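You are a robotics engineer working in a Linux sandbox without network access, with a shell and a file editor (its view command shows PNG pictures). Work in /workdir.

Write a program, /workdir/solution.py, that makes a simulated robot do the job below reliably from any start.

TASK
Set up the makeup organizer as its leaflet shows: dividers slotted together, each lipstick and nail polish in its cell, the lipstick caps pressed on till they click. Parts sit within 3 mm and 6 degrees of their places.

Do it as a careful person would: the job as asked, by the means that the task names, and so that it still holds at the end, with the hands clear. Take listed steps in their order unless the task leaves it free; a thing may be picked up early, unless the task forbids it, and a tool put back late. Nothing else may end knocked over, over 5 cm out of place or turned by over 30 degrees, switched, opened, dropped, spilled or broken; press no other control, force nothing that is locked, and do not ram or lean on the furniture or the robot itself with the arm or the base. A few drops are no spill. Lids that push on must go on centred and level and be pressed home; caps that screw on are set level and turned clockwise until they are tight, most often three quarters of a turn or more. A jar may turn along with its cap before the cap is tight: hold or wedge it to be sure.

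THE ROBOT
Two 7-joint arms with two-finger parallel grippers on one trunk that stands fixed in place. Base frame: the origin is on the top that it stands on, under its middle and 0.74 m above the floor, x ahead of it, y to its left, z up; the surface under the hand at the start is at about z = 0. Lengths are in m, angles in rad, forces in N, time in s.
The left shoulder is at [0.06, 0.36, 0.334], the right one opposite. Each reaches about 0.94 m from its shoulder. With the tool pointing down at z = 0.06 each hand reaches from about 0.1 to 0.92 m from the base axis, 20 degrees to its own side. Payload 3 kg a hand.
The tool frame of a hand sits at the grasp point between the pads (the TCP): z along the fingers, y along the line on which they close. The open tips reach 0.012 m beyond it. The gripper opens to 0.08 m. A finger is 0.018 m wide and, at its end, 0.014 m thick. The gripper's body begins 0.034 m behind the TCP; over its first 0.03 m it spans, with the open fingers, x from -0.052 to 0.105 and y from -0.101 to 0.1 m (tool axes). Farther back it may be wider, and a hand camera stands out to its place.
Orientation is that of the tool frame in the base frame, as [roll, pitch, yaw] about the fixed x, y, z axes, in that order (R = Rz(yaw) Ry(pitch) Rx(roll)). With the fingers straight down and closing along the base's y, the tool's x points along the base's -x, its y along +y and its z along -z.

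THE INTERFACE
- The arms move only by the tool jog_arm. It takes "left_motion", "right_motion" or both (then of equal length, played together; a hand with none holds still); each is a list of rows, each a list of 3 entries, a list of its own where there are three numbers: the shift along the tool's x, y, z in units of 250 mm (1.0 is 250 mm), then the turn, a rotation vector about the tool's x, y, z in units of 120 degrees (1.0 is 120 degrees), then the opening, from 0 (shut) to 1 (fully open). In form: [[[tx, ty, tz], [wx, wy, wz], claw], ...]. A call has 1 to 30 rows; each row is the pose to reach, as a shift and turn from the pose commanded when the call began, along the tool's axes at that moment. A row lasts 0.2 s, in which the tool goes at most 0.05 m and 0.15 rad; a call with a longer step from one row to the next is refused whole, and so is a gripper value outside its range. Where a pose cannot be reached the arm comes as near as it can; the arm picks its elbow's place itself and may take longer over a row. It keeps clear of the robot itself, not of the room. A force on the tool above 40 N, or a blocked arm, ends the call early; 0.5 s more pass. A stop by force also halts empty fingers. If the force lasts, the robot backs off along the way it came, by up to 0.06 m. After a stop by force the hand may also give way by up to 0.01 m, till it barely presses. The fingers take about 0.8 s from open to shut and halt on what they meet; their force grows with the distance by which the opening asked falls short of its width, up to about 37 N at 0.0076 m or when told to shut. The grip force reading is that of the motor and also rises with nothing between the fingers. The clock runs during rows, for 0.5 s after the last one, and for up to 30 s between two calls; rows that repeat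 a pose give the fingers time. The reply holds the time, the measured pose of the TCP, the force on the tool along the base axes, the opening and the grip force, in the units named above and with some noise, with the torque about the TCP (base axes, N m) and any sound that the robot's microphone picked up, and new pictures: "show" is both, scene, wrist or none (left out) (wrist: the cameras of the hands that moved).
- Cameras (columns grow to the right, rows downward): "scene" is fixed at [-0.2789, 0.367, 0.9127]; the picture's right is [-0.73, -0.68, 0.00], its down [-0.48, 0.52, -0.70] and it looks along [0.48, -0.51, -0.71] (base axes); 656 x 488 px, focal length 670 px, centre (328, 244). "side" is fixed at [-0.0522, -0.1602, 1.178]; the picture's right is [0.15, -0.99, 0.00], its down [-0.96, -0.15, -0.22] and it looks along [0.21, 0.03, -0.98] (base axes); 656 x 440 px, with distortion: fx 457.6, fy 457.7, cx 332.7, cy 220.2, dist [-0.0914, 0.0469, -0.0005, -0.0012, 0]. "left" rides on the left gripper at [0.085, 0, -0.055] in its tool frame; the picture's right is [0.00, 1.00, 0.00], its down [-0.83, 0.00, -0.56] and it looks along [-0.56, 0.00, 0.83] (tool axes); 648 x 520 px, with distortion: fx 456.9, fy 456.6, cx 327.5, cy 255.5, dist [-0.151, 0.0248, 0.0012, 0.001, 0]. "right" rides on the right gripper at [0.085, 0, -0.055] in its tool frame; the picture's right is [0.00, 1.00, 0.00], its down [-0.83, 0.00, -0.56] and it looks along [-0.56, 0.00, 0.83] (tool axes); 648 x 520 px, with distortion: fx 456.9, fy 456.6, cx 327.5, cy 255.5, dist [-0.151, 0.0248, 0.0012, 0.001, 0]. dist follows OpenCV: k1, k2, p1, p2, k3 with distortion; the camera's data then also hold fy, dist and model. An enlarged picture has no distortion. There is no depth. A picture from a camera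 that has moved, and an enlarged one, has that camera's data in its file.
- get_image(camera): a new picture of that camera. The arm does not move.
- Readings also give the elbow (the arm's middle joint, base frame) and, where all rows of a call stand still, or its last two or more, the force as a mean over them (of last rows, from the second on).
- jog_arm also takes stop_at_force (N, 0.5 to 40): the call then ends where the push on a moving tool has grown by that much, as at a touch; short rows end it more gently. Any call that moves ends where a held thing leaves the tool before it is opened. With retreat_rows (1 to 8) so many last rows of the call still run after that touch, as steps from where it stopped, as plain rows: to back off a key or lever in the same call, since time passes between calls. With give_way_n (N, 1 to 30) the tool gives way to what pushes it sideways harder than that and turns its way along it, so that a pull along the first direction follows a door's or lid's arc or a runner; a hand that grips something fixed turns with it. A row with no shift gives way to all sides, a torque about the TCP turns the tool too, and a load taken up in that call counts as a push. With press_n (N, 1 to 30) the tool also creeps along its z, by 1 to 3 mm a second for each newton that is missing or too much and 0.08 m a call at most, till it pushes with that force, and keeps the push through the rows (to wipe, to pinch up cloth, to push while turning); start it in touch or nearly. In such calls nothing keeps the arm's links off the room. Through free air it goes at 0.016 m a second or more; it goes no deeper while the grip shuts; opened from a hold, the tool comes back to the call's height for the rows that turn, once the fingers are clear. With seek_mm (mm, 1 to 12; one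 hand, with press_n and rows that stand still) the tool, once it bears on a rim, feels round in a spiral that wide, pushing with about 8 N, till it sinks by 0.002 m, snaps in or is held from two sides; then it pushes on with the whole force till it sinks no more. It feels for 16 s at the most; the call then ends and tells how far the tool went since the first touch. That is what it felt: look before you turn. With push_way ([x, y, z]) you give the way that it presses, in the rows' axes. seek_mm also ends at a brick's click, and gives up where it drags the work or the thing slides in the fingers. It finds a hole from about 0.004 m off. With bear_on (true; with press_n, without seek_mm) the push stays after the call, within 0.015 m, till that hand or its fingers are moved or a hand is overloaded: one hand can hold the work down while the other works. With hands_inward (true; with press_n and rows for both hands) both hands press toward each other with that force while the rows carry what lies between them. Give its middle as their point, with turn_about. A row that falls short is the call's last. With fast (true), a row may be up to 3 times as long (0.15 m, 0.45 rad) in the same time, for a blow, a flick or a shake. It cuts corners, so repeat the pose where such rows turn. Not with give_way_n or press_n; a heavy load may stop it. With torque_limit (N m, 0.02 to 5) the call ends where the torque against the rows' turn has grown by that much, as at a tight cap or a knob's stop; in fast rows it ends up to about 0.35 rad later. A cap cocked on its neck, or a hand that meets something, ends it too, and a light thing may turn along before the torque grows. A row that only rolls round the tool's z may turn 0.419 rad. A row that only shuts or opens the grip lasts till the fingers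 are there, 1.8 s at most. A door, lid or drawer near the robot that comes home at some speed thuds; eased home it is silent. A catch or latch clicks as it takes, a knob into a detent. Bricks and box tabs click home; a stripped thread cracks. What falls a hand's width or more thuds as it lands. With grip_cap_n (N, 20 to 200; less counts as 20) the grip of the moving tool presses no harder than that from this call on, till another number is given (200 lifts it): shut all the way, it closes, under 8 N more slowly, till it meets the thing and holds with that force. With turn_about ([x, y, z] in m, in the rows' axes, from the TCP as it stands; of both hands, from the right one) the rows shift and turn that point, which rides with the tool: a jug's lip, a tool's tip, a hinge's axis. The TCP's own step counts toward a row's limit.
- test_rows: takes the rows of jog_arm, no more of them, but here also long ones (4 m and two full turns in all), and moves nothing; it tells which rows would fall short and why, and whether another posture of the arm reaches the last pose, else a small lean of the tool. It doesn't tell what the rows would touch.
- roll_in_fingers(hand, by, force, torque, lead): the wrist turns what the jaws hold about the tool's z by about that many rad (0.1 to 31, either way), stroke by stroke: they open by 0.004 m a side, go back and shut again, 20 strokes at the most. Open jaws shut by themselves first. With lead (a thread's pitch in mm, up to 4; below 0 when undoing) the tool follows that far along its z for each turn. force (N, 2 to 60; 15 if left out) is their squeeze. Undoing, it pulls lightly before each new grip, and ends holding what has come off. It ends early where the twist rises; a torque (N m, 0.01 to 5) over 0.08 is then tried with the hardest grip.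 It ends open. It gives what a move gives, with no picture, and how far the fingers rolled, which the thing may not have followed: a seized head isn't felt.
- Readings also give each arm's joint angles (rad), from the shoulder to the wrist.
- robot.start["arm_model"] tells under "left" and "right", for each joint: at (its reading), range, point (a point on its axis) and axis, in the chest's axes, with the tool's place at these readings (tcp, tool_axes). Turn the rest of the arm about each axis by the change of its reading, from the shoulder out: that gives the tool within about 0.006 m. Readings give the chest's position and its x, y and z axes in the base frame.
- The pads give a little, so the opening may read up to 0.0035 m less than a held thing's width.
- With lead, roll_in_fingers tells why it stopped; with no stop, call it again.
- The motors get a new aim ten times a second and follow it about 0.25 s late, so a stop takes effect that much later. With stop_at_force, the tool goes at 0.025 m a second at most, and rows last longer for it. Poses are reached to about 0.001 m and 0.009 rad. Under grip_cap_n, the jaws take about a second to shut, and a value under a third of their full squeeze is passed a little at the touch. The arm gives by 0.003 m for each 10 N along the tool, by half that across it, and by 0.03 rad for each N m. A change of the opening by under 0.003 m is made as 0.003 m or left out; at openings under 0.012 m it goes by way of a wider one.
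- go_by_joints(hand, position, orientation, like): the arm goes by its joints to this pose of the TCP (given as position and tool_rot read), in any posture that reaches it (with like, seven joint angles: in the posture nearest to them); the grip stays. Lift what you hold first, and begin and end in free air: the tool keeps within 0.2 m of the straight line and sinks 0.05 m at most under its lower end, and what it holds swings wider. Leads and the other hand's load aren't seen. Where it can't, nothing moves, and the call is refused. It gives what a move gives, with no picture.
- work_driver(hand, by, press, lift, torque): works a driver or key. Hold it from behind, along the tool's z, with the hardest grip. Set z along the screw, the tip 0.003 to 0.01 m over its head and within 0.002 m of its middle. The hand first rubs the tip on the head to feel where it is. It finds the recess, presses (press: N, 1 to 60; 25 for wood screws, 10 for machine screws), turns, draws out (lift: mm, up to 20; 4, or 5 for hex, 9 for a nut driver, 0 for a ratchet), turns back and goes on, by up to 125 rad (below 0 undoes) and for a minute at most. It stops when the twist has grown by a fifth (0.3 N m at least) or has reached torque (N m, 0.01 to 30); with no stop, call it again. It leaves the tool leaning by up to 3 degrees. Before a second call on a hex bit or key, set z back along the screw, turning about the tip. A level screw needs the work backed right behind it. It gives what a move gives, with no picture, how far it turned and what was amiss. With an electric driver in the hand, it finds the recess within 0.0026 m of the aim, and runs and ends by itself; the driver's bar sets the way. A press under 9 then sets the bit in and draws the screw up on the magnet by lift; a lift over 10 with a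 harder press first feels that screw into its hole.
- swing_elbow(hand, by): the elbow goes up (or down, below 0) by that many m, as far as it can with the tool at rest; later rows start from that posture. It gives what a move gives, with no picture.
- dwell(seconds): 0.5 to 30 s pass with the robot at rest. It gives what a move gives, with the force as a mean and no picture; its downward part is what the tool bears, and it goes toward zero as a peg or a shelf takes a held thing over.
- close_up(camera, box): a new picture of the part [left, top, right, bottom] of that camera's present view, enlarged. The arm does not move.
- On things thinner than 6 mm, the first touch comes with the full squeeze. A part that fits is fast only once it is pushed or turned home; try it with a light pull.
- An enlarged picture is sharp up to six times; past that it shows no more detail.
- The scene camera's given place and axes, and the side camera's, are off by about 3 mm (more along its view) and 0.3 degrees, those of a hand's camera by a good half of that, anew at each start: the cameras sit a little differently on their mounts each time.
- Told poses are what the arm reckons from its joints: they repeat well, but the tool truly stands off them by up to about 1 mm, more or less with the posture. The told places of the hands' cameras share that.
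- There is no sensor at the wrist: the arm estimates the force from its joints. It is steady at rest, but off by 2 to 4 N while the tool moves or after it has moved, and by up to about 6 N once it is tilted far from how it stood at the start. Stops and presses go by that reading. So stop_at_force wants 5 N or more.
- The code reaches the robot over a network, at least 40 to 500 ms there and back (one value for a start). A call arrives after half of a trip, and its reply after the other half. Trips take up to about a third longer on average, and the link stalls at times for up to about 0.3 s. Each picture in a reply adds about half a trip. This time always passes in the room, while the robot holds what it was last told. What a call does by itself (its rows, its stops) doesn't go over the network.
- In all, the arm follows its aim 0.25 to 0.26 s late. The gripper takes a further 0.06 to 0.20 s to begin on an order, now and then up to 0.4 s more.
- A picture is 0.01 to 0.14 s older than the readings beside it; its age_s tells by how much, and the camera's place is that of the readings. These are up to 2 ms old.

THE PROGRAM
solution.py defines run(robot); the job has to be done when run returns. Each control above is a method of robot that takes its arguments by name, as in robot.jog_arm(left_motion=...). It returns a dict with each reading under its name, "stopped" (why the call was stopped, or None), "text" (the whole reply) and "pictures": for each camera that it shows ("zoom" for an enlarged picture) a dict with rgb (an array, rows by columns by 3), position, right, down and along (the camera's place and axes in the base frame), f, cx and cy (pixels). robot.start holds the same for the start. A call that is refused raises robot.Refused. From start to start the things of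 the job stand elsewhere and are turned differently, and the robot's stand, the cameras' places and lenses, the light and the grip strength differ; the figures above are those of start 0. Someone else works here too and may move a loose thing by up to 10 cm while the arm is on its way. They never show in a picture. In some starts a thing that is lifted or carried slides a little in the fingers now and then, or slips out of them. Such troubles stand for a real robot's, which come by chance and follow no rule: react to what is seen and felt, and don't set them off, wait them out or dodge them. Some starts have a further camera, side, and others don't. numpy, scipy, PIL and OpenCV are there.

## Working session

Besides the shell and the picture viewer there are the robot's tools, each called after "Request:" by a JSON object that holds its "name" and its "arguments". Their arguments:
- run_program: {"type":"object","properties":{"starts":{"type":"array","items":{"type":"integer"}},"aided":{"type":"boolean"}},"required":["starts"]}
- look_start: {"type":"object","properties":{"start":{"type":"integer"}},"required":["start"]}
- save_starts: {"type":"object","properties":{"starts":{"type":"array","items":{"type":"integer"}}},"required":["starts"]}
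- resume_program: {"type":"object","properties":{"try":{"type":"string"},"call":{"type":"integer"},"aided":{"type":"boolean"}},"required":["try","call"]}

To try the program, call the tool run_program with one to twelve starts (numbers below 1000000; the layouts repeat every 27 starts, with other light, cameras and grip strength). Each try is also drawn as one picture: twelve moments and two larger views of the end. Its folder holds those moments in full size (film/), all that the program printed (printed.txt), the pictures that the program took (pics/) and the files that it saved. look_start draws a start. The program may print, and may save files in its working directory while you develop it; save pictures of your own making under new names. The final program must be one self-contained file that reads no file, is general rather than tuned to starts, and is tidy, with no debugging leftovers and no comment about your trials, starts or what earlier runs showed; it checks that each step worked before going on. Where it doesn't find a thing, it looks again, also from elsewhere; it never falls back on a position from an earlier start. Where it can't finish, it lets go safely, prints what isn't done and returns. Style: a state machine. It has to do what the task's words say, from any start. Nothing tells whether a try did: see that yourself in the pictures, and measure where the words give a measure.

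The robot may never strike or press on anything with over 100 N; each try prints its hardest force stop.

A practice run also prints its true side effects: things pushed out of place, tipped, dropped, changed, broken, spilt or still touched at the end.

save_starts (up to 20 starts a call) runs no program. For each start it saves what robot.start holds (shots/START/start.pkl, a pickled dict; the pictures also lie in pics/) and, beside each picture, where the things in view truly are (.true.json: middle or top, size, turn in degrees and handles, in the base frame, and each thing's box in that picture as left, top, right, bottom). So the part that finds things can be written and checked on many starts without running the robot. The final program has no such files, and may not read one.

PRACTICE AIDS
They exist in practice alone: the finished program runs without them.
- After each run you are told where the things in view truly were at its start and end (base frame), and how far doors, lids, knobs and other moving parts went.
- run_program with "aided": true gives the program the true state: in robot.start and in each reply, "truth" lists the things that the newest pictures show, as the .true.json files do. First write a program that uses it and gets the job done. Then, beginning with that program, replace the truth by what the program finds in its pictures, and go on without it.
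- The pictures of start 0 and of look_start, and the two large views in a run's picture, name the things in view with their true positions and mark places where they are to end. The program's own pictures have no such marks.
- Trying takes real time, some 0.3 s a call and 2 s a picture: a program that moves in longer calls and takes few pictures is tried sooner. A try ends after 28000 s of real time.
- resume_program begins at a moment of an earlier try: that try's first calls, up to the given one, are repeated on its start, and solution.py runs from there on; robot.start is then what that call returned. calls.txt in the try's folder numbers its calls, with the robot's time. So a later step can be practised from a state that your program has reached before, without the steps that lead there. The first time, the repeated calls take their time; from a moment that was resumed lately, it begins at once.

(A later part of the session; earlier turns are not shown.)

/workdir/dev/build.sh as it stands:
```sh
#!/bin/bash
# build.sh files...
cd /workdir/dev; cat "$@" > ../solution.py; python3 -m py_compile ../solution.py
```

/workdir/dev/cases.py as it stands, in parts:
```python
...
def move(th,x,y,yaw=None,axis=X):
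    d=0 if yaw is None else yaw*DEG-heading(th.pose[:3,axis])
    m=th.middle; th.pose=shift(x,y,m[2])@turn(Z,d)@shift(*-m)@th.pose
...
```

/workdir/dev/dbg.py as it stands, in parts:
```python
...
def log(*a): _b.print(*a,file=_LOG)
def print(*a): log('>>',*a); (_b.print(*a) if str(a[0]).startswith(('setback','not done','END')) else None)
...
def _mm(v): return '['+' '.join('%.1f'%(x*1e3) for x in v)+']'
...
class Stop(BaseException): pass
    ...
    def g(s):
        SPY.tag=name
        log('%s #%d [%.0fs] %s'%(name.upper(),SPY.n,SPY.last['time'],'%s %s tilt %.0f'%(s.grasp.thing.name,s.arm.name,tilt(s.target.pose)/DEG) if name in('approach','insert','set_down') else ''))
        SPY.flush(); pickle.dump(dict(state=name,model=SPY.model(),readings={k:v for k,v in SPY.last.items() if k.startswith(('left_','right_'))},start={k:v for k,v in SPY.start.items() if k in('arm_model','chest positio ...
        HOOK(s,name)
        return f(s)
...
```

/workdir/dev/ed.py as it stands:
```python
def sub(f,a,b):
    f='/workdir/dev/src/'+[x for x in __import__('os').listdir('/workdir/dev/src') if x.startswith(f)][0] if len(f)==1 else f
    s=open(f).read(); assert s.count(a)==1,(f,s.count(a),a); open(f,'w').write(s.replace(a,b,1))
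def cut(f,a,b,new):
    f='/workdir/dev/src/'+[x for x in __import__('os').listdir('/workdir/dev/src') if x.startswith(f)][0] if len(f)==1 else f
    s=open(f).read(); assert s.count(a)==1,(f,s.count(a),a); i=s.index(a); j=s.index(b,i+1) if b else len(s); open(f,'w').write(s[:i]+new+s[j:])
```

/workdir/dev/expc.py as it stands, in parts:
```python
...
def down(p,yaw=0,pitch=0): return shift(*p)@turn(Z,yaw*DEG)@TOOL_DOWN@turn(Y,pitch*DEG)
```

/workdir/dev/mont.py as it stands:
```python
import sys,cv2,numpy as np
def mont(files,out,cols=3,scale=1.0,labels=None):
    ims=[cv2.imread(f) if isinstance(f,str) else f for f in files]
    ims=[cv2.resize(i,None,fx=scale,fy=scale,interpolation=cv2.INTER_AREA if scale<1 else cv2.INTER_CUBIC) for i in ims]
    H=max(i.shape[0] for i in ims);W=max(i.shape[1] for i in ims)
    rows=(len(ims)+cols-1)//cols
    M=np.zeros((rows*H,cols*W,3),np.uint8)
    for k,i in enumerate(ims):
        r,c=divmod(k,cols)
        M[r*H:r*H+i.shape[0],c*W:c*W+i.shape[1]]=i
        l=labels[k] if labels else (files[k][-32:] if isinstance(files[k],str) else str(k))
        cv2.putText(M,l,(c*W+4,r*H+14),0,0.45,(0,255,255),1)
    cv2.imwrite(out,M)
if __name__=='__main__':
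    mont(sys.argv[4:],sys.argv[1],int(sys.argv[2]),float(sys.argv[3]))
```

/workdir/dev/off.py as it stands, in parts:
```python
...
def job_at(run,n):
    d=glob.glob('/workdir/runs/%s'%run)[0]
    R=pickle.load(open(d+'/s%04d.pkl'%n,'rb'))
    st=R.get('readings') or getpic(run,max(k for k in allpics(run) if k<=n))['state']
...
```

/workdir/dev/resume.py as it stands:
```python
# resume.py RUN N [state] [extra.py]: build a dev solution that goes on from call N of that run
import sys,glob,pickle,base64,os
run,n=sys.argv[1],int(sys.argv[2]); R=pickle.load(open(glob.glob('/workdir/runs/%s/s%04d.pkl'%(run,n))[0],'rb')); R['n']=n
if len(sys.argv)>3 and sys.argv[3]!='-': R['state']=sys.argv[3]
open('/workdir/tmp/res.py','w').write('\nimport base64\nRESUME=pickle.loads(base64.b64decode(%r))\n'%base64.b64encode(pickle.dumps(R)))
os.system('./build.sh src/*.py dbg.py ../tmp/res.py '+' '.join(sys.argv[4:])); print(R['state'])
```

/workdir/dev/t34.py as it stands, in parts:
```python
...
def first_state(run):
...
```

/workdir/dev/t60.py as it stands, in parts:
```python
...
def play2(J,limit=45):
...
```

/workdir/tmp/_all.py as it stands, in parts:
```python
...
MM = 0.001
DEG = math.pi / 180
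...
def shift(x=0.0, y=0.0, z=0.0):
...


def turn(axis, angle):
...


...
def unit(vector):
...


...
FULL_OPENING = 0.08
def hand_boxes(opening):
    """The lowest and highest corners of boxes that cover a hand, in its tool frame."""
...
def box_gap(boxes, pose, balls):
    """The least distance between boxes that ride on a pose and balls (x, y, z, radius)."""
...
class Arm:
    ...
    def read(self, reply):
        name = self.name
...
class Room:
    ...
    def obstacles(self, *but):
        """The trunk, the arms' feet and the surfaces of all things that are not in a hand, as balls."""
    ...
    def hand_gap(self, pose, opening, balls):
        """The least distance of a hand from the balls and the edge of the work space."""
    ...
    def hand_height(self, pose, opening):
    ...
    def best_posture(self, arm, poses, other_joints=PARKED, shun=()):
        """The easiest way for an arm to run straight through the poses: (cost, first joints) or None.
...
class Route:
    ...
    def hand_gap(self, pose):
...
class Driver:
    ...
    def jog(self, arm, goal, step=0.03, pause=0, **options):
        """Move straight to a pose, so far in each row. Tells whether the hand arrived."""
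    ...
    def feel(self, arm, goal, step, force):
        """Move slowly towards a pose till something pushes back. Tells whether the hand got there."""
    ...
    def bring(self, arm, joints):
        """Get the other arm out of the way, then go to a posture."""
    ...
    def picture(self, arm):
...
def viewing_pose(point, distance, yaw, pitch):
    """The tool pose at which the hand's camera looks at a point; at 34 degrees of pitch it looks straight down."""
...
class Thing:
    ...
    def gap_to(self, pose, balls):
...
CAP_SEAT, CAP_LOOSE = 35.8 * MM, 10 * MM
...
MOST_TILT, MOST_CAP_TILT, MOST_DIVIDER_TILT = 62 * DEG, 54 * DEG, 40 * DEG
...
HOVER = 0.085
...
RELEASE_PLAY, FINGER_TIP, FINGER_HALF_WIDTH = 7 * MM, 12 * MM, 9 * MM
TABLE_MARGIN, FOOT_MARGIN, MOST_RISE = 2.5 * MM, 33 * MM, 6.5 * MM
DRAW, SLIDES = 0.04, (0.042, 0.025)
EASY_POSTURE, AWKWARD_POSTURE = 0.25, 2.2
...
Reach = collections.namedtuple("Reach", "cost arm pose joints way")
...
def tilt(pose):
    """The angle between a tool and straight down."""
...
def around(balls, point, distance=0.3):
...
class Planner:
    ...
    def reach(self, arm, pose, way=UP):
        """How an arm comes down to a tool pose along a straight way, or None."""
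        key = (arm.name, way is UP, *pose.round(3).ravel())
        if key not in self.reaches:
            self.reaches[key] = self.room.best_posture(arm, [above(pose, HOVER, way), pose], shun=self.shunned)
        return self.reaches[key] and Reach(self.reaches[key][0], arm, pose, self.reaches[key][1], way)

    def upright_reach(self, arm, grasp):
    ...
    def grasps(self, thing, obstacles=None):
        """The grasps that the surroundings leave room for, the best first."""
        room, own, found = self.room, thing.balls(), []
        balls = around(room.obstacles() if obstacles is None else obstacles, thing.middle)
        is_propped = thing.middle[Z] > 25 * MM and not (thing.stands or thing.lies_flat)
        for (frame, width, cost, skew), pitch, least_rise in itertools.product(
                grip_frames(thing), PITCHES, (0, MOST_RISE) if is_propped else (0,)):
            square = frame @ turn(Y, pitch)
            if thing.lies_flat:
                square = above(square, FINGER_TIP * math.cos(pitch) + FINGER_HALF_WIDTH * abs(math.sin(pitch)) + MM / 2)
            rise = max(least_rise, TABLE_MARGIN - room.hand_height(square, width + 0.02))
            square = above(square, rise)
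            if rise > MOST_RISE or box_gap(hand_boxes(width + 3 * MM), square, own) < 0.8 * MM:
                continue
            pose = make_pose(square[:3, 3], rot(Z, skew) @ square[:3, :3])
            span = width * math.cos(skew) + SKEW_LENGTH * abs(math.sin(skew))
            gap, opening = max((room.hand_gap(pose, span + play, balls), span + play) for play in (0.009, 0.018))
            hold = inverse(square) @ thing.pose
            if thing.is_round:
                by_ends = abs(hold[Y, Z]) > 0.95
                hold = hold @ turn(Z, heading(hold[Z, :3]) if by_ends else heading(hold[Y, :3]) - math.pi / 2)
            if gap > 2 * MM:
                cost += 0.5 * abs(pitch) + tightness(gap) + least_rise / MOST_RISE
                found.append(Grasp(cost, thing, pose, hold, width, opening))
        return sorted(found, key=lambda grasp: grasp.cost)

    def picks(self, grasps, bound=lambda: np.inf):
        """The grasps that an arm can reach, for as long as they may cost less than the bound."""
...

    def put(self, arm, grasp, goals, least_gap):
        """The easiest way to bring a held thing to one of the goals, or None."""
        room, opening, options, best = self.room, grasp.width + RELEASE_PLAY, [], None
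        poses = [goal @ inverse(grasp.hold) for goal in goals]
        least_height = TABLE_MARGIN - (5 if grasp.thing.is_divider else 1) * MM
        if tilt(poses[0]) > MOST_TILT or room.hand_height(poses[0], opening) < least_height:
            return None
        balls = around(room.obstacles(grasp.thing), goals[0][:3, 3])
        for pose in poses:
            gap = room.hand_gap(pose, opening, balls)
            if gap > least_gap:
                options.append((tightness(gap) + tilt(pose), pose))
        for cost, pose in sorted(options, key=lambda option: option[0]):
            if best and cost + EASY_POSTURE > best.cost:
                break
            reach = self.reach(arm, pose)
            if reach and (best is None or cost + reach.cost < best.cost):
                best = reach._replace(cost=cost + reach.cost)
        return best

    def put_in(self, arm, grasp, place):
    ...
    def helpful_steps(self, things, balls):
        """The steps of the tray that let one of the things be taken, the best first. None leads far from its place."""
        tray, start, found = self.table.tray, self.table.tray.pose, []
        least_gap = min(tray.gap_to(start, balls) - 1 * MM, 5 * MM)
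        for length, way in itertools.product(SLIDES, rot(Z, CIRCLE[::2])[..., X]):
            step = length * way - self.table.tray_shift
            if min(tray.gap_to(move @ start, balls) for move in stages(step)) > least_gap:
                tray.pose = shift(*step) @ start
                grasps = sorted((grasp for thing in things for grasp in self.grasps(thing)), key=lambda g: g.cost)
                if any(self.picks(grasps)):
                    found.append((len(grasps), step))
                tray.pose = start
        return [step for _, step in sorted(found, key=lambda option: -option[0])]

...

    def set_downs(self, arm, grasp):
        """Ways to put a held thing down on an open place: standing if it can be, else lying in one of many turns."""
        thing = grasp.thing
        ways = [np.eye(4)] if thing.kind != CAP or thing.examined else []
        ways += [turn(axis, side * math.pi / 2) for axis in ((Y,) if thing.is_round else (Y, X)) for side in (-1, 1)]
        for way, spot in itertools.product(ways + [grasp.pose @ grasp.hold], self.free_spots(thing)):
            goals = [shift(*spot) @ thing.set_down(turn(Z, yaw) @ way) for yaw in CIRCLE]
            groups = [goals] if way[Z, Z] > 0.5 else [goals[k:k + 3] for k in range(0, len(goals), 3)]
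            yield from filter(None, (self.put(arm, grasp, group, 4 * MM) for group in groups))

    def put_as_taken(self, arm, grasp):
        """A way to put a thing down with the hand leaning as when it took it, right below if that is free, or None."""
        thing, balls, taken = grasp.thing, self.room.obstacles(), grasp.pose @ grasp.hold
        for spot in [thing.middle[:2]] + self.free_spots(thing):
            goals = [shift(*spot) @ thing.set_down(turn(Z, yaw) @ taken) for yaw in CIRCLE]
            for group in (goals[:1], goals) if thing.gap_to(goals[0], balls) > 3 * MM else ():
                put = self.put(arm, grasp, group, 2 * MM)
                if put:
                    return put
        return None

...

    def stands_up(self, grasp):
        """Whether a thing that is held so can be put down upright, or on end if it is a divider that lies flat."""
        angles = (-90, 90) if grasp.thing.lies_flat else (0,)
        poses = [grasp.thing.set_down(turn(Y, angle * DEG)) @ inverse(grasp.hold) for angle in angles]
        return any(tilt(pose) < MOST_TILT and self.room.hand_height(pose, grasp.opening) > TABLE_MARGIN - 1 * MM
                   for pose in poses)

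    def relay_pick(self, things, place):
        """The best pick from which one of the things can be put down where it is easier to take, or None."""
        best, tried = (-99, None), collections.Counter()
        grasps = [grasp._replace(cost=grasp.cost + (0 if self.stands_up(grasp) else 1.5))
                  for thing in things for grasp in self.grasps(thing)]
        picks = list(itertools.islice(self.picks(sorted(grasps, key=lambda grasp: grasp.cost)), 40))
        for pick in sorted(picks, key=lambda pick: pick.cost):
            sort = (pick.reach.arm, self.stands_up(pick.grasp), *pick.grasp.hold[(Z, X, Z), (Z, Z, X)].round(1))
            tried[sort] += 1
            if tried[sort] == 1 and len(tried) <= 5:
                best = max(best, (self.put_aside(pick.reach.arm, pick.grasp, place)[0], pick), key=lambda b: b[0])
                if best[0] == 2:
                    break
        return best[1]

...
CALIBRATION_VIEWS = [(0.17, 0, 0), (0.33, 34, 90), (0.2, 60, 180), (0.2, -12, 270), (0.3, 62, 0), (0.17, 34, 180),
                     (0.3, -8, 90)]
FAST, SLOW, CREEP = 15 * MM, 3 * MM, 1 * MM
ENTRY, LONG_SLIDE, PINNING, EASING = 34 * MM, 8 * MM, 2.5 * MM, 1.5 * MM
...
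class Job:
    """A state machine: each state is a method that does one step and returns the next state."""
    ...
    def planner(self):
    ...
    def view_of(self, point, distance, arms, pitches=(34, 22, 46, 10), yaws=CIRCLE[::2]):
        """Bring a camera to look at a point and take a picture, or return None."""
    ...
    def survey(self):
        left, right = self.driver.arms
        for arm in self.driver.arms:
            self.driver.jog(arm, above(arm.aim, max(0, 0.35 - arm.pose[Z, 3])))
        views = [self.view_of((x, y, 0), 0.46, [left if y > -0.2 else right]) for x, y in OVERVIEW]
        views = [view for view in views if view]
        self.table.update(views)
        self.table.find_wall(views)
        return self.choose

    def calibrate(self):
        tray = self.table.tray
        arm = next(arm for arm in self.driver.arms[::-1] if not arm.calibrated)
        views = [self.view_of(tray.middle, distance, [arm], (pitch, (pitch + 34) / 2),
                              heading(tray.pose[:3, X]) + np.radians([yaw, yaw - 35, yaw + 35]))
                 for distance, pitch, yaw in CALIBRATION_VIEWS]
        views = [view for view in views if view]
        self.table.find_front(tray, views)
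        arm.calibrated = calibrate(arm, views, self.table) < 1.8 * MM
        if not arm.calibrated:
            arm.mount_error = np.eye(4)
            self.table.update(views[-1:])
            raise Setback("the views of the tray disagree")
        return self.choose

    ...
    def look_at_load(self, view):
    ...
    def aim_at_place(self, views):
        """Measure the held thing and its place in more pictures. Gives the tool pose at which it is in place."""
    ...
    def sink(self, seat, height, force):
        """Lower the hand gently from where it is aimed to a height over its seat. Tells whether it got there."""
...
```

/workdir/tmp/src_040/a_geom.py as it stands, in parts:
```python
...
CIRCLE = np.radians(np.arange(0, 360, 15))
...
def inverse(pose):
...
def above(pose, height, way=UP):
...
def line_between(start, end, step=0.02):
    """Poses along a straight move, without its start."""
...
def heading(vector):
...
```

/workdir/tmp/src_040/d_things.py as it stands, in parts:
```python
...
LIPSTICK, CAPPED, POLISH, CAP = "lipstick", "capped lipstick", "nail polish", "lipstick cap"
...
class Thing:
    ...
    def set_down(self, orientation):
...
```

```bash
cd /workdir/dev; sed -i 's/\[:170\])/.replace(" head pan","#H").split("#H")[0][:170])/' lg; ./lg 041_start234 570 640 'held|jog|INSERT|>>|fit orange' | cut -c1-135 | head -90
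```

```text
#571 974.6 jog l p[315.0 -46.3 53.4] F[-1.1, -1.9, 3.3] gap 41.2/0
#572 977.6 jog l p[315.7 -46.8 17.6] F[0.0, -0.4, 2.4] gap 41.2/0
#573 979.0 jog l p[315.8 -46.8 17.6] F[-0.1, -0.5, 2.6] gap 23.0/25
#574 981.7 jog l p[315.4 -46.8 47.9] F[-2.7, -1.3, -0.8] gap 23.0/25
#575 983.1 jog l p[315.1 -46.4 102.8] F[-2.8, -0.7, 0.5] gap 23.0/25
577 held cap s=0.75 [-2.2 0.0 2.0](-0.06 -0.34 -0.05) vs [-0.3 0.6 -1.5] tilt 89/86 SLIP
INSERT #579 [989s] cap left tilt 51
581 held cap s=0.72 [-0.0 -0.0 -0.0](0.13 -0.10 0.08) vs [0.5 0.6 1.0] tilt 0/3
581 fit orange lipstick s=0.67 d[0.3 -0.2 -0.2](-0.0) vs [-0.3 -0.7 -0.5] tilt 0/0
#582 990.2 jog l p[230.7 110.3 167.3] F[0.0, 0.2, 1.9] gap 23.0/26
#583 995.0 jog l p[231.2 110.9 105.7] F[-0.1, 1.8, 4.2] gap 23.0/25
585 held cap s=0.86 [1.3 -0.1 -0.1](0.20 -3.91 0.16) vs [1.0 0.3 0.7] tilt 4/3 SLIP
585 fit orange lipstick s=0.72 d[-0.4 -0.1 0.5](-0.0) vs [0.1 -0.6 -0.4] tilt 0/0
#586 997.1 jog l p[230.8 111.6 104.4] F[-2.2, 0.2, 3.9] gap 23.0/25
#587 1001.0 jog l p[231.6 111.7 91.8] F[1.0, -0.3, 4.6] gap 23.0/25 stopped in row 16 (left hand): the force on the tool changed by as 
587 >> setback: the cap did not go in
#588 1003.6 jog l p[231.2 111.6 121.6] F[-0.7, 1.6, 0.7] gap 23.0/25
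#589 1005.0 jog l p[231.0 112.0 176.7] F[-0.4, 0.5, -0.6] gap 23.0/25
591 held cap s=0.88 [0.1 0.1 -0.1](-0.10 -0.03 -0.14) vs [0.5 0.7 0.2] tilt 0/0
INSERT #592 [1007s] cap left tilt 47
594 held cap s=0.90 [0.1 0.0 -0.1](-0.02 0.00 0.01) vs [-1.0 0.1 0.7] tilt 0/0
594 fit orange lipstick s=0.64 d[-0.2 0.2 -0.2](-0.0) vs [0.9 -1.0 -0.2] tilt 0/0
#595 1008.4 jog l p[241.9 115.4 168.0] F[-1.2, 2.2, 2.5] gap 23.0/25
#596 1013.1 jog l p[241.5 115.2 107.2] F[-0.2, 2.7, 5.3] gap 22.9/25
598 held cap s=0.84 [0.8 0.0 1.1](-0.09 -0.04 -0.10) vs [-0.5 -0.1 0.4] tilt 0/3
598 fit orange lipstick s=0.72 d[-0.0 -0.3 0.1](-0.0) vs [0.5 -0.6 -0.4] tilt 0/0
#599 1014.6 jog l p[240.9 116.6 106.4] F[-1.6, 1.3, 2.8] gap 22.9/25
#600 1018.5 jog l p[240.6 116.2 93.0] F[-1.1, 1.6, 5.6] gap 22.9/25 stopped in row 16 (left hand): the force on the tool changed by as 
600 >> setback: the cap did not go in
#601 1021.0 jog l p[240.5 116.7 122.7] F[0.2, 0.8, -0.6] gap 22.9/25
#602 1022.4 jog l p[240.4 116.3 177.9] F[0.0, 0.7, 2.7] gap 22.9/24
604 held cap s=0.88 [0.5 -0.0 0.8](-0.02 3.11 -0.07) vs [-0.1 -0.2 0.1] tilt 3/3 SLIP
INSERT #605 [1024s] cap left tilt 51
607 held cap s=0.85 [-0.0 0.0 0.0](-0.10 0.06 -0.07) vs [-0.3 0.4 0.3] tilt 0/0
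607 fit orange lipstick s=0.73 d[0.4 2.0 -0.1](-0.0) vs [0.9 -1.0 -0.2] tilt 0/0
#608 1025.0 jog l p[241.8 115.8 168.7] F[0.4, 2.3, 4.2] gap 22.9/25
#609 1029.8 jog l p[242.2 115.3 107.9] F[-0.2, 1.0, 3.5] gap 22.9/24
611 held cap s=0.75 [-0.2 0.0 0.3](-0.10 0.05 -0.08) vs [-0.2 0.0 -0.5] tilt 0/0
611 fit orange lipstick s=0.75 d[-0.1 -1.7 0.1](-0.0) vs [0.3 -0.4 -0.6] tilt 0/0
#612 1031.5 jog l p[242.9 115.1 105.7] F[-0.4, 1.9, 4.2] gap 22.9/25
#613 1035.3 jog l p[242.5 115.1 92.6] F[0.1, -0.4, 4.5] gap 22.9/25 stopped in row 16 (left hand): the force on the tool changed by as 
613 >> setback: the cap did not go in
#614 1037.9 jog l p[242.7 115.4 122.3] F[2.4, 1.3, 0.5] gap 22.9/25
#615 1039.3 jog l p[243.4 115.4 177.9] F[0.5, 4.5, 2.3] gap 22.9/25
617 held cap s=0.84 [0.0 0.0 0.0](-0.10 -0.02 -0.09) vs [0.3 0.0 0.5] tilt 0/0
INSERT #618 [1041s] cap left tilt 51
620 held cap s=0.84 [0.0 0.0 0.0](-0.10 -0.02 -0.06) vs [0.1 0.4 -0.4] tilt 0/0
620 fit orange lipstick s=0.78 d[0.0 2.1 -0.1](-0.0) vs [1.1 -1.0 -0.3] tilt 0/0
#621 1041.9 jog l p[242.1 115.5 168.0] F[-0.4, 2.4, 4.3] gap 22.9/25
#622 1046.6 jog l p[242.4 115.5 107.8] F[0.6, 1.0, 3.4] gap 22.9/25
624 held cap s=0.75 [-0.1 0.1 0.2](-0.13 0.02 -0.12) vs [0.1 0.2 0.4] tilt 0/0
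624 fit orange lipstick s=0.73 d[-0.4 -2.4 0.1](-0.0) vs [0.4 -1.1 -0.4] tilt 0/0
#625 1048.6 jog l p[241.4 114.8 105.9] F[0.4, 1.9, 4.1] gap 22.9/24
#626 1052.4 jog l p[241.8 113.9 93.1] F[-0.4, 2.8, 5.6] gap 22.9/25 stopped in row 16 (left hand): the force on the tool changed by as 
626 >> setback: the cap did not go in
#627 1054.9 jog l p[241.4 113.8 122.8] F[0.0, 2.2, 1.7] gap 22.9/25
#628 1056.4 jog l p[241.1 114.1 178.5] F[0.3, 1.2, 2.8] gap 22.9/25
630 held cap s=0.83 [0.0 0.0 0.0](-0.10 -0.02 -0.08) vs [0.0 -0.3 0.1] tilt 0/0
INSERT #631 [1058s] cap left tilt 51
633 held cap s=0.84 [0.0 0.0 0.0](-0.10 -0.02 -0.06) vs [0.4 0.3 0.6] tilt 0/0
633 fit orange lipstick s=0.73 d[0.8 1.7 0.0](-0.0) vs [1.1 -0.2 -0.1] tilt 0/0
#634 1059.0 jog l p[242.7 115.1 169.0] F[-0.3, 1.8, 4.9] gap 22.9/25
#635 1063.8 jog l p[242.6 115.2 107.5] F[-0.1, 1.8, 4.5] gap 22.9/25
637 held cap s=0.77 [-0.1 0.0 0.2](-0.11 -0.04 -0.10) vs [0.3 -0.1 0.1] tilt 0/0
637 fit orange lipstick s=0.76 d[-0.2 -1.6 0.1](-0.0) vs [0.4 0.3 -0.5] tilt 0/0
#638 1065.5 jog l p[242.4 116.9 105.9] F[-0.1, 1.3, 2.9] gap 22.9/25
#639 1069.4 jog l p[242.1 116.1 92.1] F[0.0, 2.1, 3.8] gap 22.9/24 stopped in row 16 (left hand): the force on the tool changed by as m
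639 >> setback: the cap did not go in
#640 1072.2 jog l p[241.9 116.4 122.2] F[2.2, 1.4, 0.7] gap 22.9/24
```

```bash
cd /workdir/dev; grep -n "def measure_held" -A48 src/f_find.py | cut -d- -f2- ; grep -n "kind == CAP\|kind == LIPSTICK\|in (LIPSTICK\|CAP:" -A5 src/d_things.py | cut -c1-140 | head -50
```

```text
125:    def measure_held(self, thing, view):
        """Measure how a thing sits in the fingers, where it may have slid or swung. Tells how sharp the fit is."""
        tool, others, hold = thing.base.pose, self.known(thing), thing.hold
        frame = tool @ turn(Y, math.atan2(hold[X, Z], hold[Z, Z]))
        down = -tool[Z, :3] * (1, 0, 1)
        hangs = thing.stands and thing.kind in (LIPSTICK, POLISH)

        def fit(start, spread, reach):
            thing.local = start
            spin = (0.4 if thing.is_divider else 2) * DEG
            return fit_edges(thing, [view], others, (*spread, spin), frame, reach), thing.local

        support, steady = fit(hold, IN_HAND, 1 * MM)
        best = (support + 0.08, support, steady)
        support, local = fit(steady, SLID, 1 * MM)
        if norm((local - hold)[::2, 3]) > LEAST_SLIDE and support > best[1] - 0.03 and not thing.is_divider:
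            best = (support, support, local)
        for doubt, slide, across, swing in SLIPS if thing.is_divider or best[1] < SHARP_FIT else ():
            if best[0] < 0.88 - doubt and not (hangs and swing):
                move = shift(*down * slide + np.cross(down, (0, across, 0))) @ turn(Y, swing)
                support, local = fit(move @ hold, SWUNG if swing or thing.is_divider else SLID, 1.5 * MM)
                best = max(best, (support - doubt, support, local), key=lambda option: option[0])
        _, support, thing.local = best
        if thing.local is not steady:
            thing.hold = thing.local
        return support

    def measure_seating(self, divider, seat, views):
        """Find from side views how high each end of a divider stands over its seat. Tells how sharp the fit is."""
        others, half = self.known(divider), divider.shape.bounds[1, X]
        divider.pose = seat
        support = fit_edges(divider, views, others, IN_TRAY, reach=1 * MM)
        best = (support + 0.1, support, seat)
        for first, second in itertools.product(np.arange(0, 29, 4) * MM, repeat=2):
            if best[0] > 0.85:
                break
            divider.pose = seat @ shift(z=(first + second) / 2) @ turn(Y, math.asin((first - second) / (2 * half)))
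            support = fit_edges(divider, views, others, PROPPED, divider.pose, 1.5 * MM)
            best = max(best, (support, support, divider.pose), key=lambda fit: fit[0])
        _, support, divider.pose = best
        return support

    def find_mouth(self, cap, view):
        """Turn a cap's pose the right way round: its open end is a dark disc in a bright ring."""
        length = cap.shape.bounds[1, Z]
        facing = unit(view.eye - cap.middle) @ cap.pose[:3, Z]
        rings = apply(cap.pose @ shift(z=length * (facing > 0)),
                      np.multiply.outer((2 * MM, 4 * MM, 6 * MM, 10.3 * MM), rot(Z, CIRCLE)[..., X]))
        ways = rings[-1] - view.eye
138:    if kind == LIPSTICK:
139-        return Shape([barrel(12, (0, 35.8), colour), barrel(9, (35.8, 54.8), GOLD), barrel(7.8, (54.8, 56), GOLD),
140-                      barrel(6.2, (56, 60), colour, VAGUE), barrel(5, (60, 64.8), colour, VAGUE)])
141:    if kind == CAPPED:
142-        return Shape([barrel(12, (0, 35.8), colour), barrel(12, (35.8, 69.5), GOLD), barrel(11.1, (69.5, 70.4), GOLD)])
143-    if kind == POLISH:
144-        return Shape([block((-15.9, 15.9), (-15.9, 15.9), (0, 35.1), colour, 2.0), barrel(8.7, (35.1, 71.1), BLACK)])
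145:    if kind == CAP:
146-        return Shape([barrel(12, (0, 33.7), GOLD), barrel(11.1, (33.7, 34.6), GOLD)])
147-    if kind == LONG:
148-        return Shape([block((-81.3, 81.3), (-2, 2), (1.2, 13.5), WOOD), block((-80.1, 80.1), (-2, 2), (0, 1.2), WOOD)]
149-                     + [block(x, (-2, 2), (13.5, 26.8), WOOD) for x in spans(81.3, (-40, 0, 40), 5.2)]
150-                     + [block(x, (-2, 2), (26.8, 28), WOOD) for x in spans(80.1, (-40, 0, 40), 7.6)])
--
204:        return self.kind in (LIPSTICK, CAPPED, CAP)
205-
206-    @property
207-    def is_divider(self):
208-        return self.kind in (LONG, SHORT)
209-
--
225:        pose = turn(Y, 90 * DEG * (self.kind == CAP)) if self.last_seen is None else self.last_seen
226:        period = {LIPSTICK: 15, CAPPED: 15, CAP: 15, POLISH: 90}.get(self.kind, 360) if abs(pose[Z, Z]) > 0.95 else 360
227-        return [self.set_down(turn(Z, yaw * DEG) @ pose) for yaw in range(0, period, 15)]
228-
229-    def set_down(self, orientation):
230-        rotation = orientation[:3, :3]
231-        middle = rotation @ self.shape.middle
```

```bash
cd /workdir; grep -l "seek_mm" dev/*.py dev/src_old/* runs/*/solution.py 2>/dev/null | sed 's/_start.*//' | sort | uniq -c; grep -l "give_way" dev/*.py runs/*/solution.py | sed 's/_start.*//' | sort | uniq -c; grep -h "seek_mm" -B6 -A8 dev/exp*.py | cut -c1-200 | head -70
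```

```text
(no output)
```

```bash
cd /workdir/dev; python3 - <<'E'
import glob,os,json
from mont import mont
fs=sorted(glob.glob('/workdir/runs/040_start234/pics/*.png'),key=lambda f:int(os.path.basename(f).split('_')[0]))
fs=[f for f in fs if 'zoom' not in f and int(os.path.basename(f).split('_')[0])>690]
print(len(fs))
fs=fs[::1][:99]
mont(fs,'/workdir/tmp/m.png',11,0.26,[os.path.basename(f)[:6] for f in fs])
E
```

```text
83
```

View /workdir/tmp/m.png

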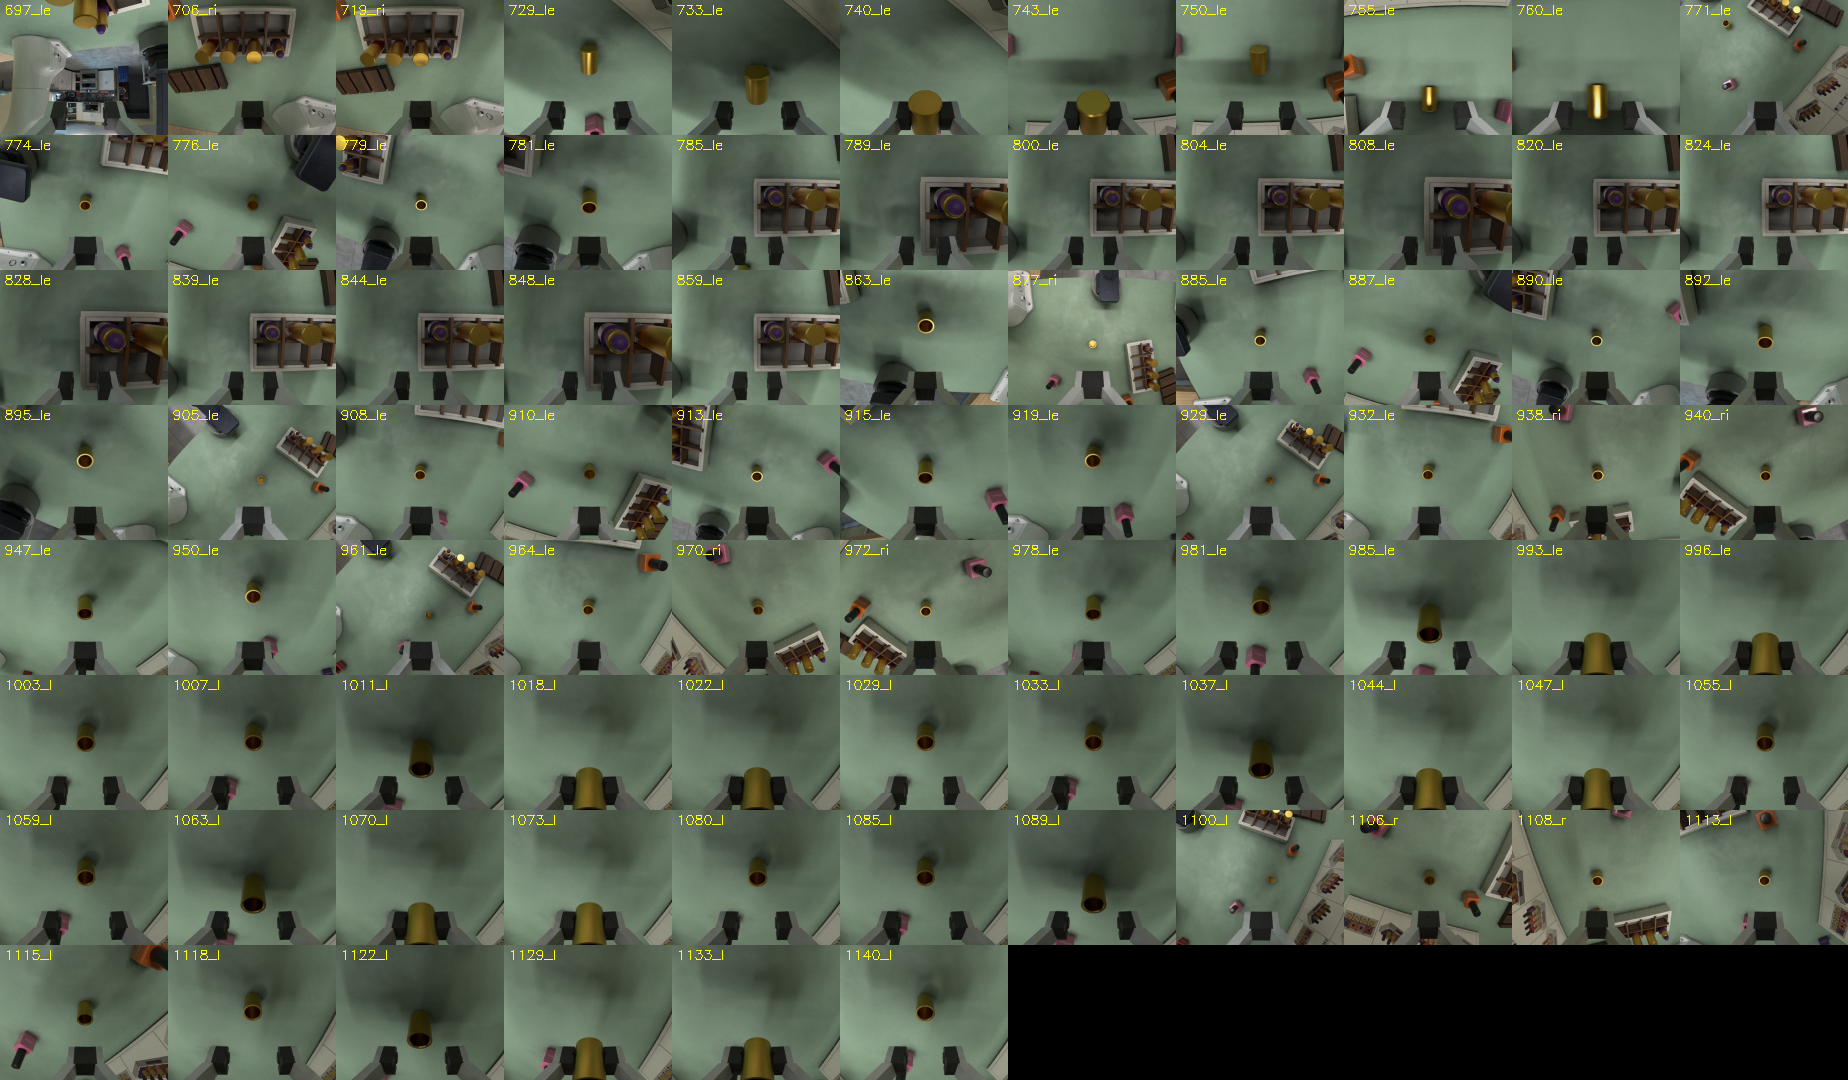

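```bash
cd /workdir/dev; export OMP_NUM_THREADS=1; ./lg 041_start235 594 616 '^[A-Z]|held'; ls ../runs/041_start234/s07[23]*.pkl; cat > /tmp/a.py <<'E'
from t60 import *
import re
n=[int(m) for m in re.findall(r'CARRY #(\d+)',open('/workdir/runs/041_start235/log.txt').read()) if 594<int(m)<616][0]
J=job_at('041_start235',n); arm=J.arm; th=arm.load; h0=th.hold; g=J.grasp
print('hold',h0[:3,3]*1e3,'hand h',1e3*J.room.hand_height(g.pose,0.03))
for dx,dz in ((0,0),(-1.9,-1.4),(-3,-2),(0,-2),(2,-2),(-4,0),(4,0),(0,3)):
    th.hold=th.local=shift(dx*MM,0,dz*MM)@h0; P=J.planner(); gg=g._replace(hold=th.hold)
    print(dx,dz,'as taken',bool(P.put_as_taken(arm,gg)),'set_downs',len(list(itertools.islice(P.set_downs(arm,gg),2))))
J=job_at('041_start234',732); cap=[p for p in J.table.parts if p.kind==CAP][0]
for xy in ((0.22,-0.04),(0.35,-0.05)):
    cap.pose=shift(*xy,0)@cap.set_down(turn(Y,np.pi)); P=J.planner(); gs=P.grasps(cap)
    pk=P.relay_pick([cap],J.place)
    print(xy,len(gs),sorted({round(tilt(g.pose)/DEG) for g in gs}),pk and tilt(pk.grasp.pose)/DEG)
E
./py /tmp/a.py; sed -n 196,240p src/d_things.py
```

```text
CHOOSE #594 [1035s]
APPROACH #594 [1035s] cap left tilt 25
GRIP #608 [1074s]
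CARRY #612 [1083s]
614 held cap s=0.67 [-1.9 0.0 -1.4](-0.42 0.06 0.46) vs [-0.3 -0.9 0.9] tilt 90/90 SLIP
SET_DOWN #616 [1098s] cap left tilt 25
../runs/041_start234/s0732.pkl
hold [-18.08    0.     -1.946] hand h 3.1266642781865497
0 0 as taken True set_downs 2
-1.9 -1.4 as taken True set_downs 2
-3 -2 as taken True set_downs 2
0 -2 as taken False set_downs 0
2 -2 as taken False set_downs 0
-4 0 as taken True set_downs 2
4 0 as taken True set_downs 2
0 3 as taken True set_downs 2
(0.22, -0.04) 339 [0, 12, 25, 34, 38, 39, 46, 52, 60] 0.0
(0.35, -0.05) 356 [0, 12, 25, 34, 38, 39, 46, 52, 60] 0.0
        self.base = self.local = None

    @property
    def middle(self):
        return apply(self.pose, self.shape.middle)

    @property
    def is_round(self):
        return self.kind in (LIPSTICK, CAPPED, CAP)

    @property
    def is_divider(self):
        return self.kind in (LONG, SHORT)

    @property
    def lies_flat(self):
        return self.is_divider and abs(self.pose[Z, Y]) > 0.7

    @property
    def stands(self):
        return abs(self.pose[Z, Z]) > 0.95

    def spun(self, degrees):
        """The thing's pose, turned about the vertical through its middle."""
        middle = shift(*self.middle)
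        return [middle @ turn(Z, angle * DEG) @ inverse(middle) @ self.pose for angle in degrees]

    def resting_poses(self):
        """The thing's poses over the origin in all its turns: resting as it last did, or else as it usually does."""
        pose = turn(Y, 90 * DEG * (self.kind == CAP)) if self.last_seen is None else self.last_seen
        period = {LIPSTICK: 15, CAPPED: 15, CAP: 15, POLISH: 90}.get(self.kind, 360) if abs(pose[Z, Z]) > 0.95 else 360
        return [self.set_down(turn(Z, yaw * DEG) @ pose) for yaw in range(0, period, 15)]

    def set_down(self, orientation):
        rotation = orientation[:3, :3]
        middle = rotation @ self.shape.middle
        return make_pose((-middle[X], -middle[Y], -self.shape.lowest(rotation)), rotation)

    def level(self):
        """Take the last traces of tilt and height out of the pose of a thing that nearly rests on its base."""
        up = self.local[Z, :3]
        axis = abs(up).argmax()
        rest = unit(up * (1, 1, 0)) if self.is_round and axis != Z else np.eye(3)[axis] * np.sign(up[axis])
        if self.kind == LEAFLET or up @ rest < math.cos(5 * DEG):
            return
```

```bash
cd /workdir/dev; export OMP_NUM_THREADS=1; cat > /tmp/e.py <<'E'
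from ed import *
sub('g','''            self.reaches[key] = self.room.best_posture(arm, [above(pose, HOVER, way), pose], shun=self.shunned)
        return self.reaches[key] and Reach(self.reaches[key][0], arm, pose, self.reaches[key][1], way)
''','''            poses = [above(pose, HOVER, way), pose]
            is_free = self.passes_leaflet(*poses)
            self.reaches[key] = self.room.best_posture(arm, poses, shun=self.shunned) if is_free else None
        return self.reaches[key] and Reach(self.reaches[key][0], arm, pose, self.reaches[key][1], way)

    def passes_leaflet(self, start, end):
        """The leaflet leans, so a hand that has room beside it may still meet it higher up."""
        balls = around(self.table.leaflet.balls(), start[:3, 3], 0.22)
        return not len(balls) or all(box_gap(hand_boxes(0), pose, balls) > 3 * MM
                                     for pose in line_between(end, start, 0.03))
''')
sub('g','''    def put(self, arm, grasp, goals, least_gap):''','''    def put(self, arm, grasp, goals, least_gap, least_height=LOW_HAND):''')
sub('g','''        least_height = TABLE_MARGIN - (5 if grasp.thing.is_divider else 1) * MM
''','')
sub('g','''            groups = [goals] if way[Z, Z] > 0.5 else [goals[k:k + 3] for k in range(0, len(goals), 3)]
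            yield from filter(None, (self.put(arm, grasp, group, 4 * MM) for group in groups))
''','''            groups = [goals] if way[Z, Z] > 0.5 else [goals[k:k + 3] for k in range(0, len(goals), 3)]
            height = LOW_HAND if way[Z, Z] > 0.5 and not thing.is_divider else -TABLE_MARGIN
            yield from filter(None, (self.put(arm, grasp, group, 4 * MM, height) for group in groups))
''')
sub('g','put = self.put(arm, grasp, group, 2 * MM)\n','put = self.put(arm, grasp, group, 2 * MM, -FINGER_TIP)\n')
sub('g','TABLE_MARGIN, FOOT_MARGIN, MOST_RISE = 2.5 * MM, 33 * MM, 6.5 * MM','TABLE_MARGIN, LOW_HAND, FOOT_MARGIN, MOST_RISE = 2.5 * MM, 1.5 * MM, 33 * MM, 6.5 * MM')
cut('g','    def stands_up(self, grasp):','    def relay_pick','''    def stands_up(self, grasp):
        """Whether a thing that is held so can be put down upright, or half way there if it lies flat or on its head."""
        thing = grasp.thing
        angles = (-90, 90) if thing.lies_flat or thing.pose[Z, Z] < -0.7 else (0,)
        poses = [thing.set_down(turn(Y, angle * DEG)) @ inverse(grasp.hold) for angle in angles]
        return any(tilt(pose) < MOST_TILT and self.room.hand_height(pose, grasp.opening) > LOW_HAND for pose in poses)

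''')
sub('g','''        least_gap = min(tray.gap_to(start, balls) - 1 * MM, 5 * MM)
''','''        least_gap = min(tray.gap_to(start, balls) - 1 * MM, 5 * MM)
        count = sum(len(self.grasps(thing)) for thing in things)
''')
sub('g','''                if any(self.picks(grasps)):
                    found.append''','''                if len(grasps) > count and any(self.picks(grasps)):
                    found.append''')
sub('g','SLIDES = 0.04, (0.042, 0.025)','SLIDES = 0.04, (0.044, 0.025)')
cut('h','''        views = [self.view_of(tray.middle, distance, [arm], (pitch''','''        views = [view for view in views if view]
        self.table.find_front''','''        views = [self.view_of(tray.middle, distance, [arm], (pitch, (pitch + 34) / 2),
                              heading(tray.pose[:3, X]) + np.radians([yaw, yaw - 35, yaw + 35]))
                 or self.view_of(tray.middle, distance + 0.03, [arm], (pitch, (pitch + 34) / 2, 34))
                 for distance, pitch, yaw in CALIBRATION_VIEWS]
''')
E
./py /tmp/e.py; grep -n "def line_between" -A7 src/a_geom.py; awk 'length>120' src/*.py; cat >> t60.py <<'E'
E
cat > t62.py <<'E'
from t60 import *
def c241():
    J=job_at('041_start241',first_state('041_start241')); move(J.table.tray,0.083,-0.153,114); return J
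def head(x,y):
    J=job_at('041_start234',732); cap=[p for p in J.table.parts if p.kind==CAP][0]
    cap.pose=shift(x,y,0.001)@cap.set_down(turn(Y,np.pi)); return J
def views241():
    J=c241(); tray=J.table.tray; out=[]
    for arm in J.driver.arms:
        def can(distance,pitches,yaws):
            for pitch in pitches:
                for yaw in yaws:
                    pose=viewing_pose(tray.middle,distance,yaw,pitch*DEG)
                    if min(J.room.hand_gap(pose,FULL_OPENING,J.room.obstacles()),J.room.hand_height(pose,0)-0.04)>0.02 and J.room.best_posture(arm,[pose]): return True
        out.append([2 if can(d,(p,(p+34)/2),heading(tray.pose[:3,X])+np.radians([y,y-35,y+35])) else 1 if can(d+0.03,(p,(p+34)/2,34),CIRCLE[::2]) else 0 for d,p,y in CALIBRATION_VIEWS])
    return out
def one(k):
    t0=time.time()
    r={'v':views241,'241':lambda:play2(c241()),'h1':lambda:play2(head(0.22,-0.04)),'h2':lambda:play2(head(0.35,-0.05)),'h3':lambda:play2(head(0.45,-0.45)),'231':lambda:play2(job_at('041_start231',782))}[k]()
    return k,r,'%.0fs'%(time.time()-t0)
if __name__=='__main__':
    with mp.Pool(2) as P:
        for r in P.imap_unordered(one,sys.argv[1:]): print(*r,flush=True)
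E
./py t62.py 241 v h1 h2 h3 231
```

```text
83:def line_between(start, end, step=0.02):
84-    """Poses along a straight move, without its start."""
85-    twist = twist_between(start, end)
86-    count = max(1, math.ceil(max(norm(twist[:3]), 0.1 * norm(twist[3:])) / step))
87-    return [start @ twist_pose(twist * k / count) for k in range(1, count + 1)]
88-
89-
90-def norm(vector):
v [[2, 1, 1, 2, 1, 1, 2], [2, 1, 1, 2, 1, 1, 2]] 0s
241 (True, ['SLIDE for short divider [ 38. -22.] l tilt 0 (7s)', 'tick cap u2.0 (11s)', 'tick cap u2.0 (11s)', 'tick cap u2.0 (9s)']) 188s
Still running in the background as job /tmp/bash_jobs.1000/6e08b70b4f61 (pid 26398).
```

```bash
cat /tmp/bash_jobs.1000/6e08b70b4f61/stdout | tail -4 | cut -c1-400; kill -- -$(cat /tmp/bash_jobs.1000/6e08b70b4f61/pid); cd /workdir/dev; export OMP_NUM_THREADS=1; cat > /tmp/e.py <<'E'
from ed import *
sub('d','''    def spun(self, degrees):''','''    @property
    def is_upside_down(self):
        return self.pose[Z, Z] < -0.7

    def spun(self, degrees):''')
sub('g','thing.lies_flat or thing.pose[Z, Z] < -0.7 else','thing.lies_flat or thing.is_upside_down else')
sub('g','''            rise = max(least_rise,''','''            if thing.is_upside_down and thing.is_round and pitch:
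                square = shift(*-MOST_RISE * unit(square[:3, Z] * (1, 1, 0))) @ square
            rise = max(least_rise,''')
sub('g','''        """The grasps that the surroundings leave room for, the best first."""
''','''        """The grasps that the surroundings leave room for, the best first.

        What stands on its head is taken off its middle, so that the finger tips clear the table when it is laid down.
        """
''')
E
./py /tmp/e.py; timeout 500 ./py t62.py h1 h2 h3 231
```

```text
89-
90-def norm(vector):
v [[2, 1, 1, 2, 1, 1, 2], [2, 1, 1, 2, 1, 1, 2]] 0s
241 (True, ['SLIDE for short divider [ 38. -22.] l tilt 0 (7s)', 'tick cap u2.0 (11s)', 'tick cap u2.0 (11s)', 'tick cap u2.0 (9s)']) 188s
h1 (True, ['tick cap u2.0 (13s)']) 48s
h2 (True, ['tick cap u2.0 (13s)']) 48s
231 (True, []) 14s
h3 (True, ['tick cap u2.0 (11s)']) 46s
```

```bash
cd /workdir/dev; cat > exp17.py <<'E'

OFFS=[(1.8,0),(0,1.8),(-1.8,0),(0,-1.8),(1.5,1.5),(-1.5,1.5),(-1.5,-1.5),(1.5,-1.5)]
def insert(s):
    driver, arm, place, thing = s.driver, s.arm, s.place, s.arm.load
    for off in OFFS:
        views=[]; seat=s.aim_at_place(views)
        driver.jog(arm, above(seat, arm.aim[Z,3]-seat[Z,3]), FAST)
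        driver.feel(arm, above(seat, ENTRY), SLOW, 12)
        seat=shift(*np.array(off)*MM)@s.aim_at_place(views)
        driver.feel(arm, above(seat, ENTRY-2*MM), CREEP, 8)
        s.sink(seat, CAP_LOOSE, 8)
        l0=arm.pose[Z,3]-seat[Z,3]; t0=driver.reply['time']; p0=arm.pose[:3,3]
        if l0>12.5*MM:
            driver.jog(arm, arm.aim, pause=1, press_n=6, seek_mm=3, push_way=(-arm.aim[Z,:3]).tolist())
            log('TEXT',[l for l in driver.reply['text'].split('\n') if not l.startswith(('left_','right_','chest','time','left j','right j','truth','head'))])
            arm.aim=arm.pose
        log('SEEK',off,'left %.1f -> %.1f'%(l0*1e3,(arm.pose[Z,3]-seat[Z,3])*1e3),'moved',_mm(arm.pose[:3,3]-p0),'t %.1f'%(driver.reply['time']-t0))
        s.rise(arm); s.look_at_load(driver.picture(arm))
        s.target=s.planner().put_in(arm,s.grasp._replace(hold=thing.hold),place); driver.bring(arm,s.target.joints)
    raise Stop
Job.insert=insert
def HOOK(job,name):
    if name=='recover': raise Stop
E
python3 resume.py 041_start234 579 insert exp17.py
```

```text
insert
```

Request:
{"name": "resume_program", "arguments": {"try": "041_start234", "call": 579, "aided": true}}

```text
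start 234: the program ran to its end; ended at 1211 s after 114 calls; force stops 0; side effects: mk cap0 is still touched; picture: runs/042_start234/film.png
truly, at the start (base frame, m): makeup organizer middle [0.257, 0.102, 0.017], turned -171.0 degrees; long divider middle [0.424, 0.265, 0.022], turned -72.0 degrees; short divider middle [0.386, 0.253, 0.022], turned -72.0 degrees; short divider middle [0.348, 0.24, 0.022], turned -72.0 degrees; short divider middle [0.31, 0.228, 0.022], turned -72.0 degrees; red lipstick middle [0.43, -0.353, 0.033], turned -14.0 degrees; red nail polish middle [0.212, -0.428, 0.036], turned -174.0 degrees; pink lipstick middle [0.298, -0.319, 0.033], turned -138.0 degrees; pink nail polish middle [0.325, -0.182, 0.036], turned -18.0 degrees; orange lipstick middle [0.327, -0.078, 0.033], turned 103.0 degrees; orange nail polish middle [0.397, 0.079, 0.036], turned -160.0 degrees; purple lipstick middle [0.421, -0.245, 0.033], turned -41.0 degrees; purple nail polish middle [0.57, -0.316, 0.036], turned -64.0 degrees; lipstick cap middle [0.304, -0.011, 0.012], turned 162.0 degrees; lipstick cap middle [0.36, -0.314, 0.012], turned 110.0 degrees; lipstick cap middle [0.449, -0.074, 0.012], turned 37.0 degrees
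truly, at the end (base frame, m): makeup organizer middle [0.257, 0.102, 0.017], turned -171.0 degrees; long divider middle [0.257, 0.106, 0.024], turned 9.0 degrees; short divider middle [0.258, 0.102, 0.024], turned -81.0 degrees; short divider middle [0.297, 0.109, 0.024], turned -81.0 degrees; short divider middle [0.218, 0.096, 0.024], turned -81.0 degrees; red lipstick middle [0.314, 0.132, 0.043], turned 85.0 degrees; red nail polish middle [0.212, -0.428, 0.036], turned -174.0 degrees; pink lipstick middle [0.275, 0.125, 0.043], turned -157.0 degrees; pink nail polish middle [0.325, -0.182, 0.036], turned -18.0 degrees; orange lipstick middle [0.238, 0.117, 0.043], turned 18.0 degrees; orange nail polish middle [0.397, 0.079, 0.036], turned -160.0 degrees; purple lipstick middle [0.195, 0.112, 0.043], turned -91.0 degrees; purple nail polish middle [0.57, -0.316, 0.036], turned -64.0 degrees; lipstick cap middle [0.237, 0.117, 0.158], turned -111.0 degrees; lipstick cap middle [0.314, 0.132, 0.063], turned 54.0 degrees; lipstick cap middle [0.449, -0.074, 0.012], turned 37.0 degrees
END stopped by dev hook
END t=1211 real=1223 setbacks=0
```

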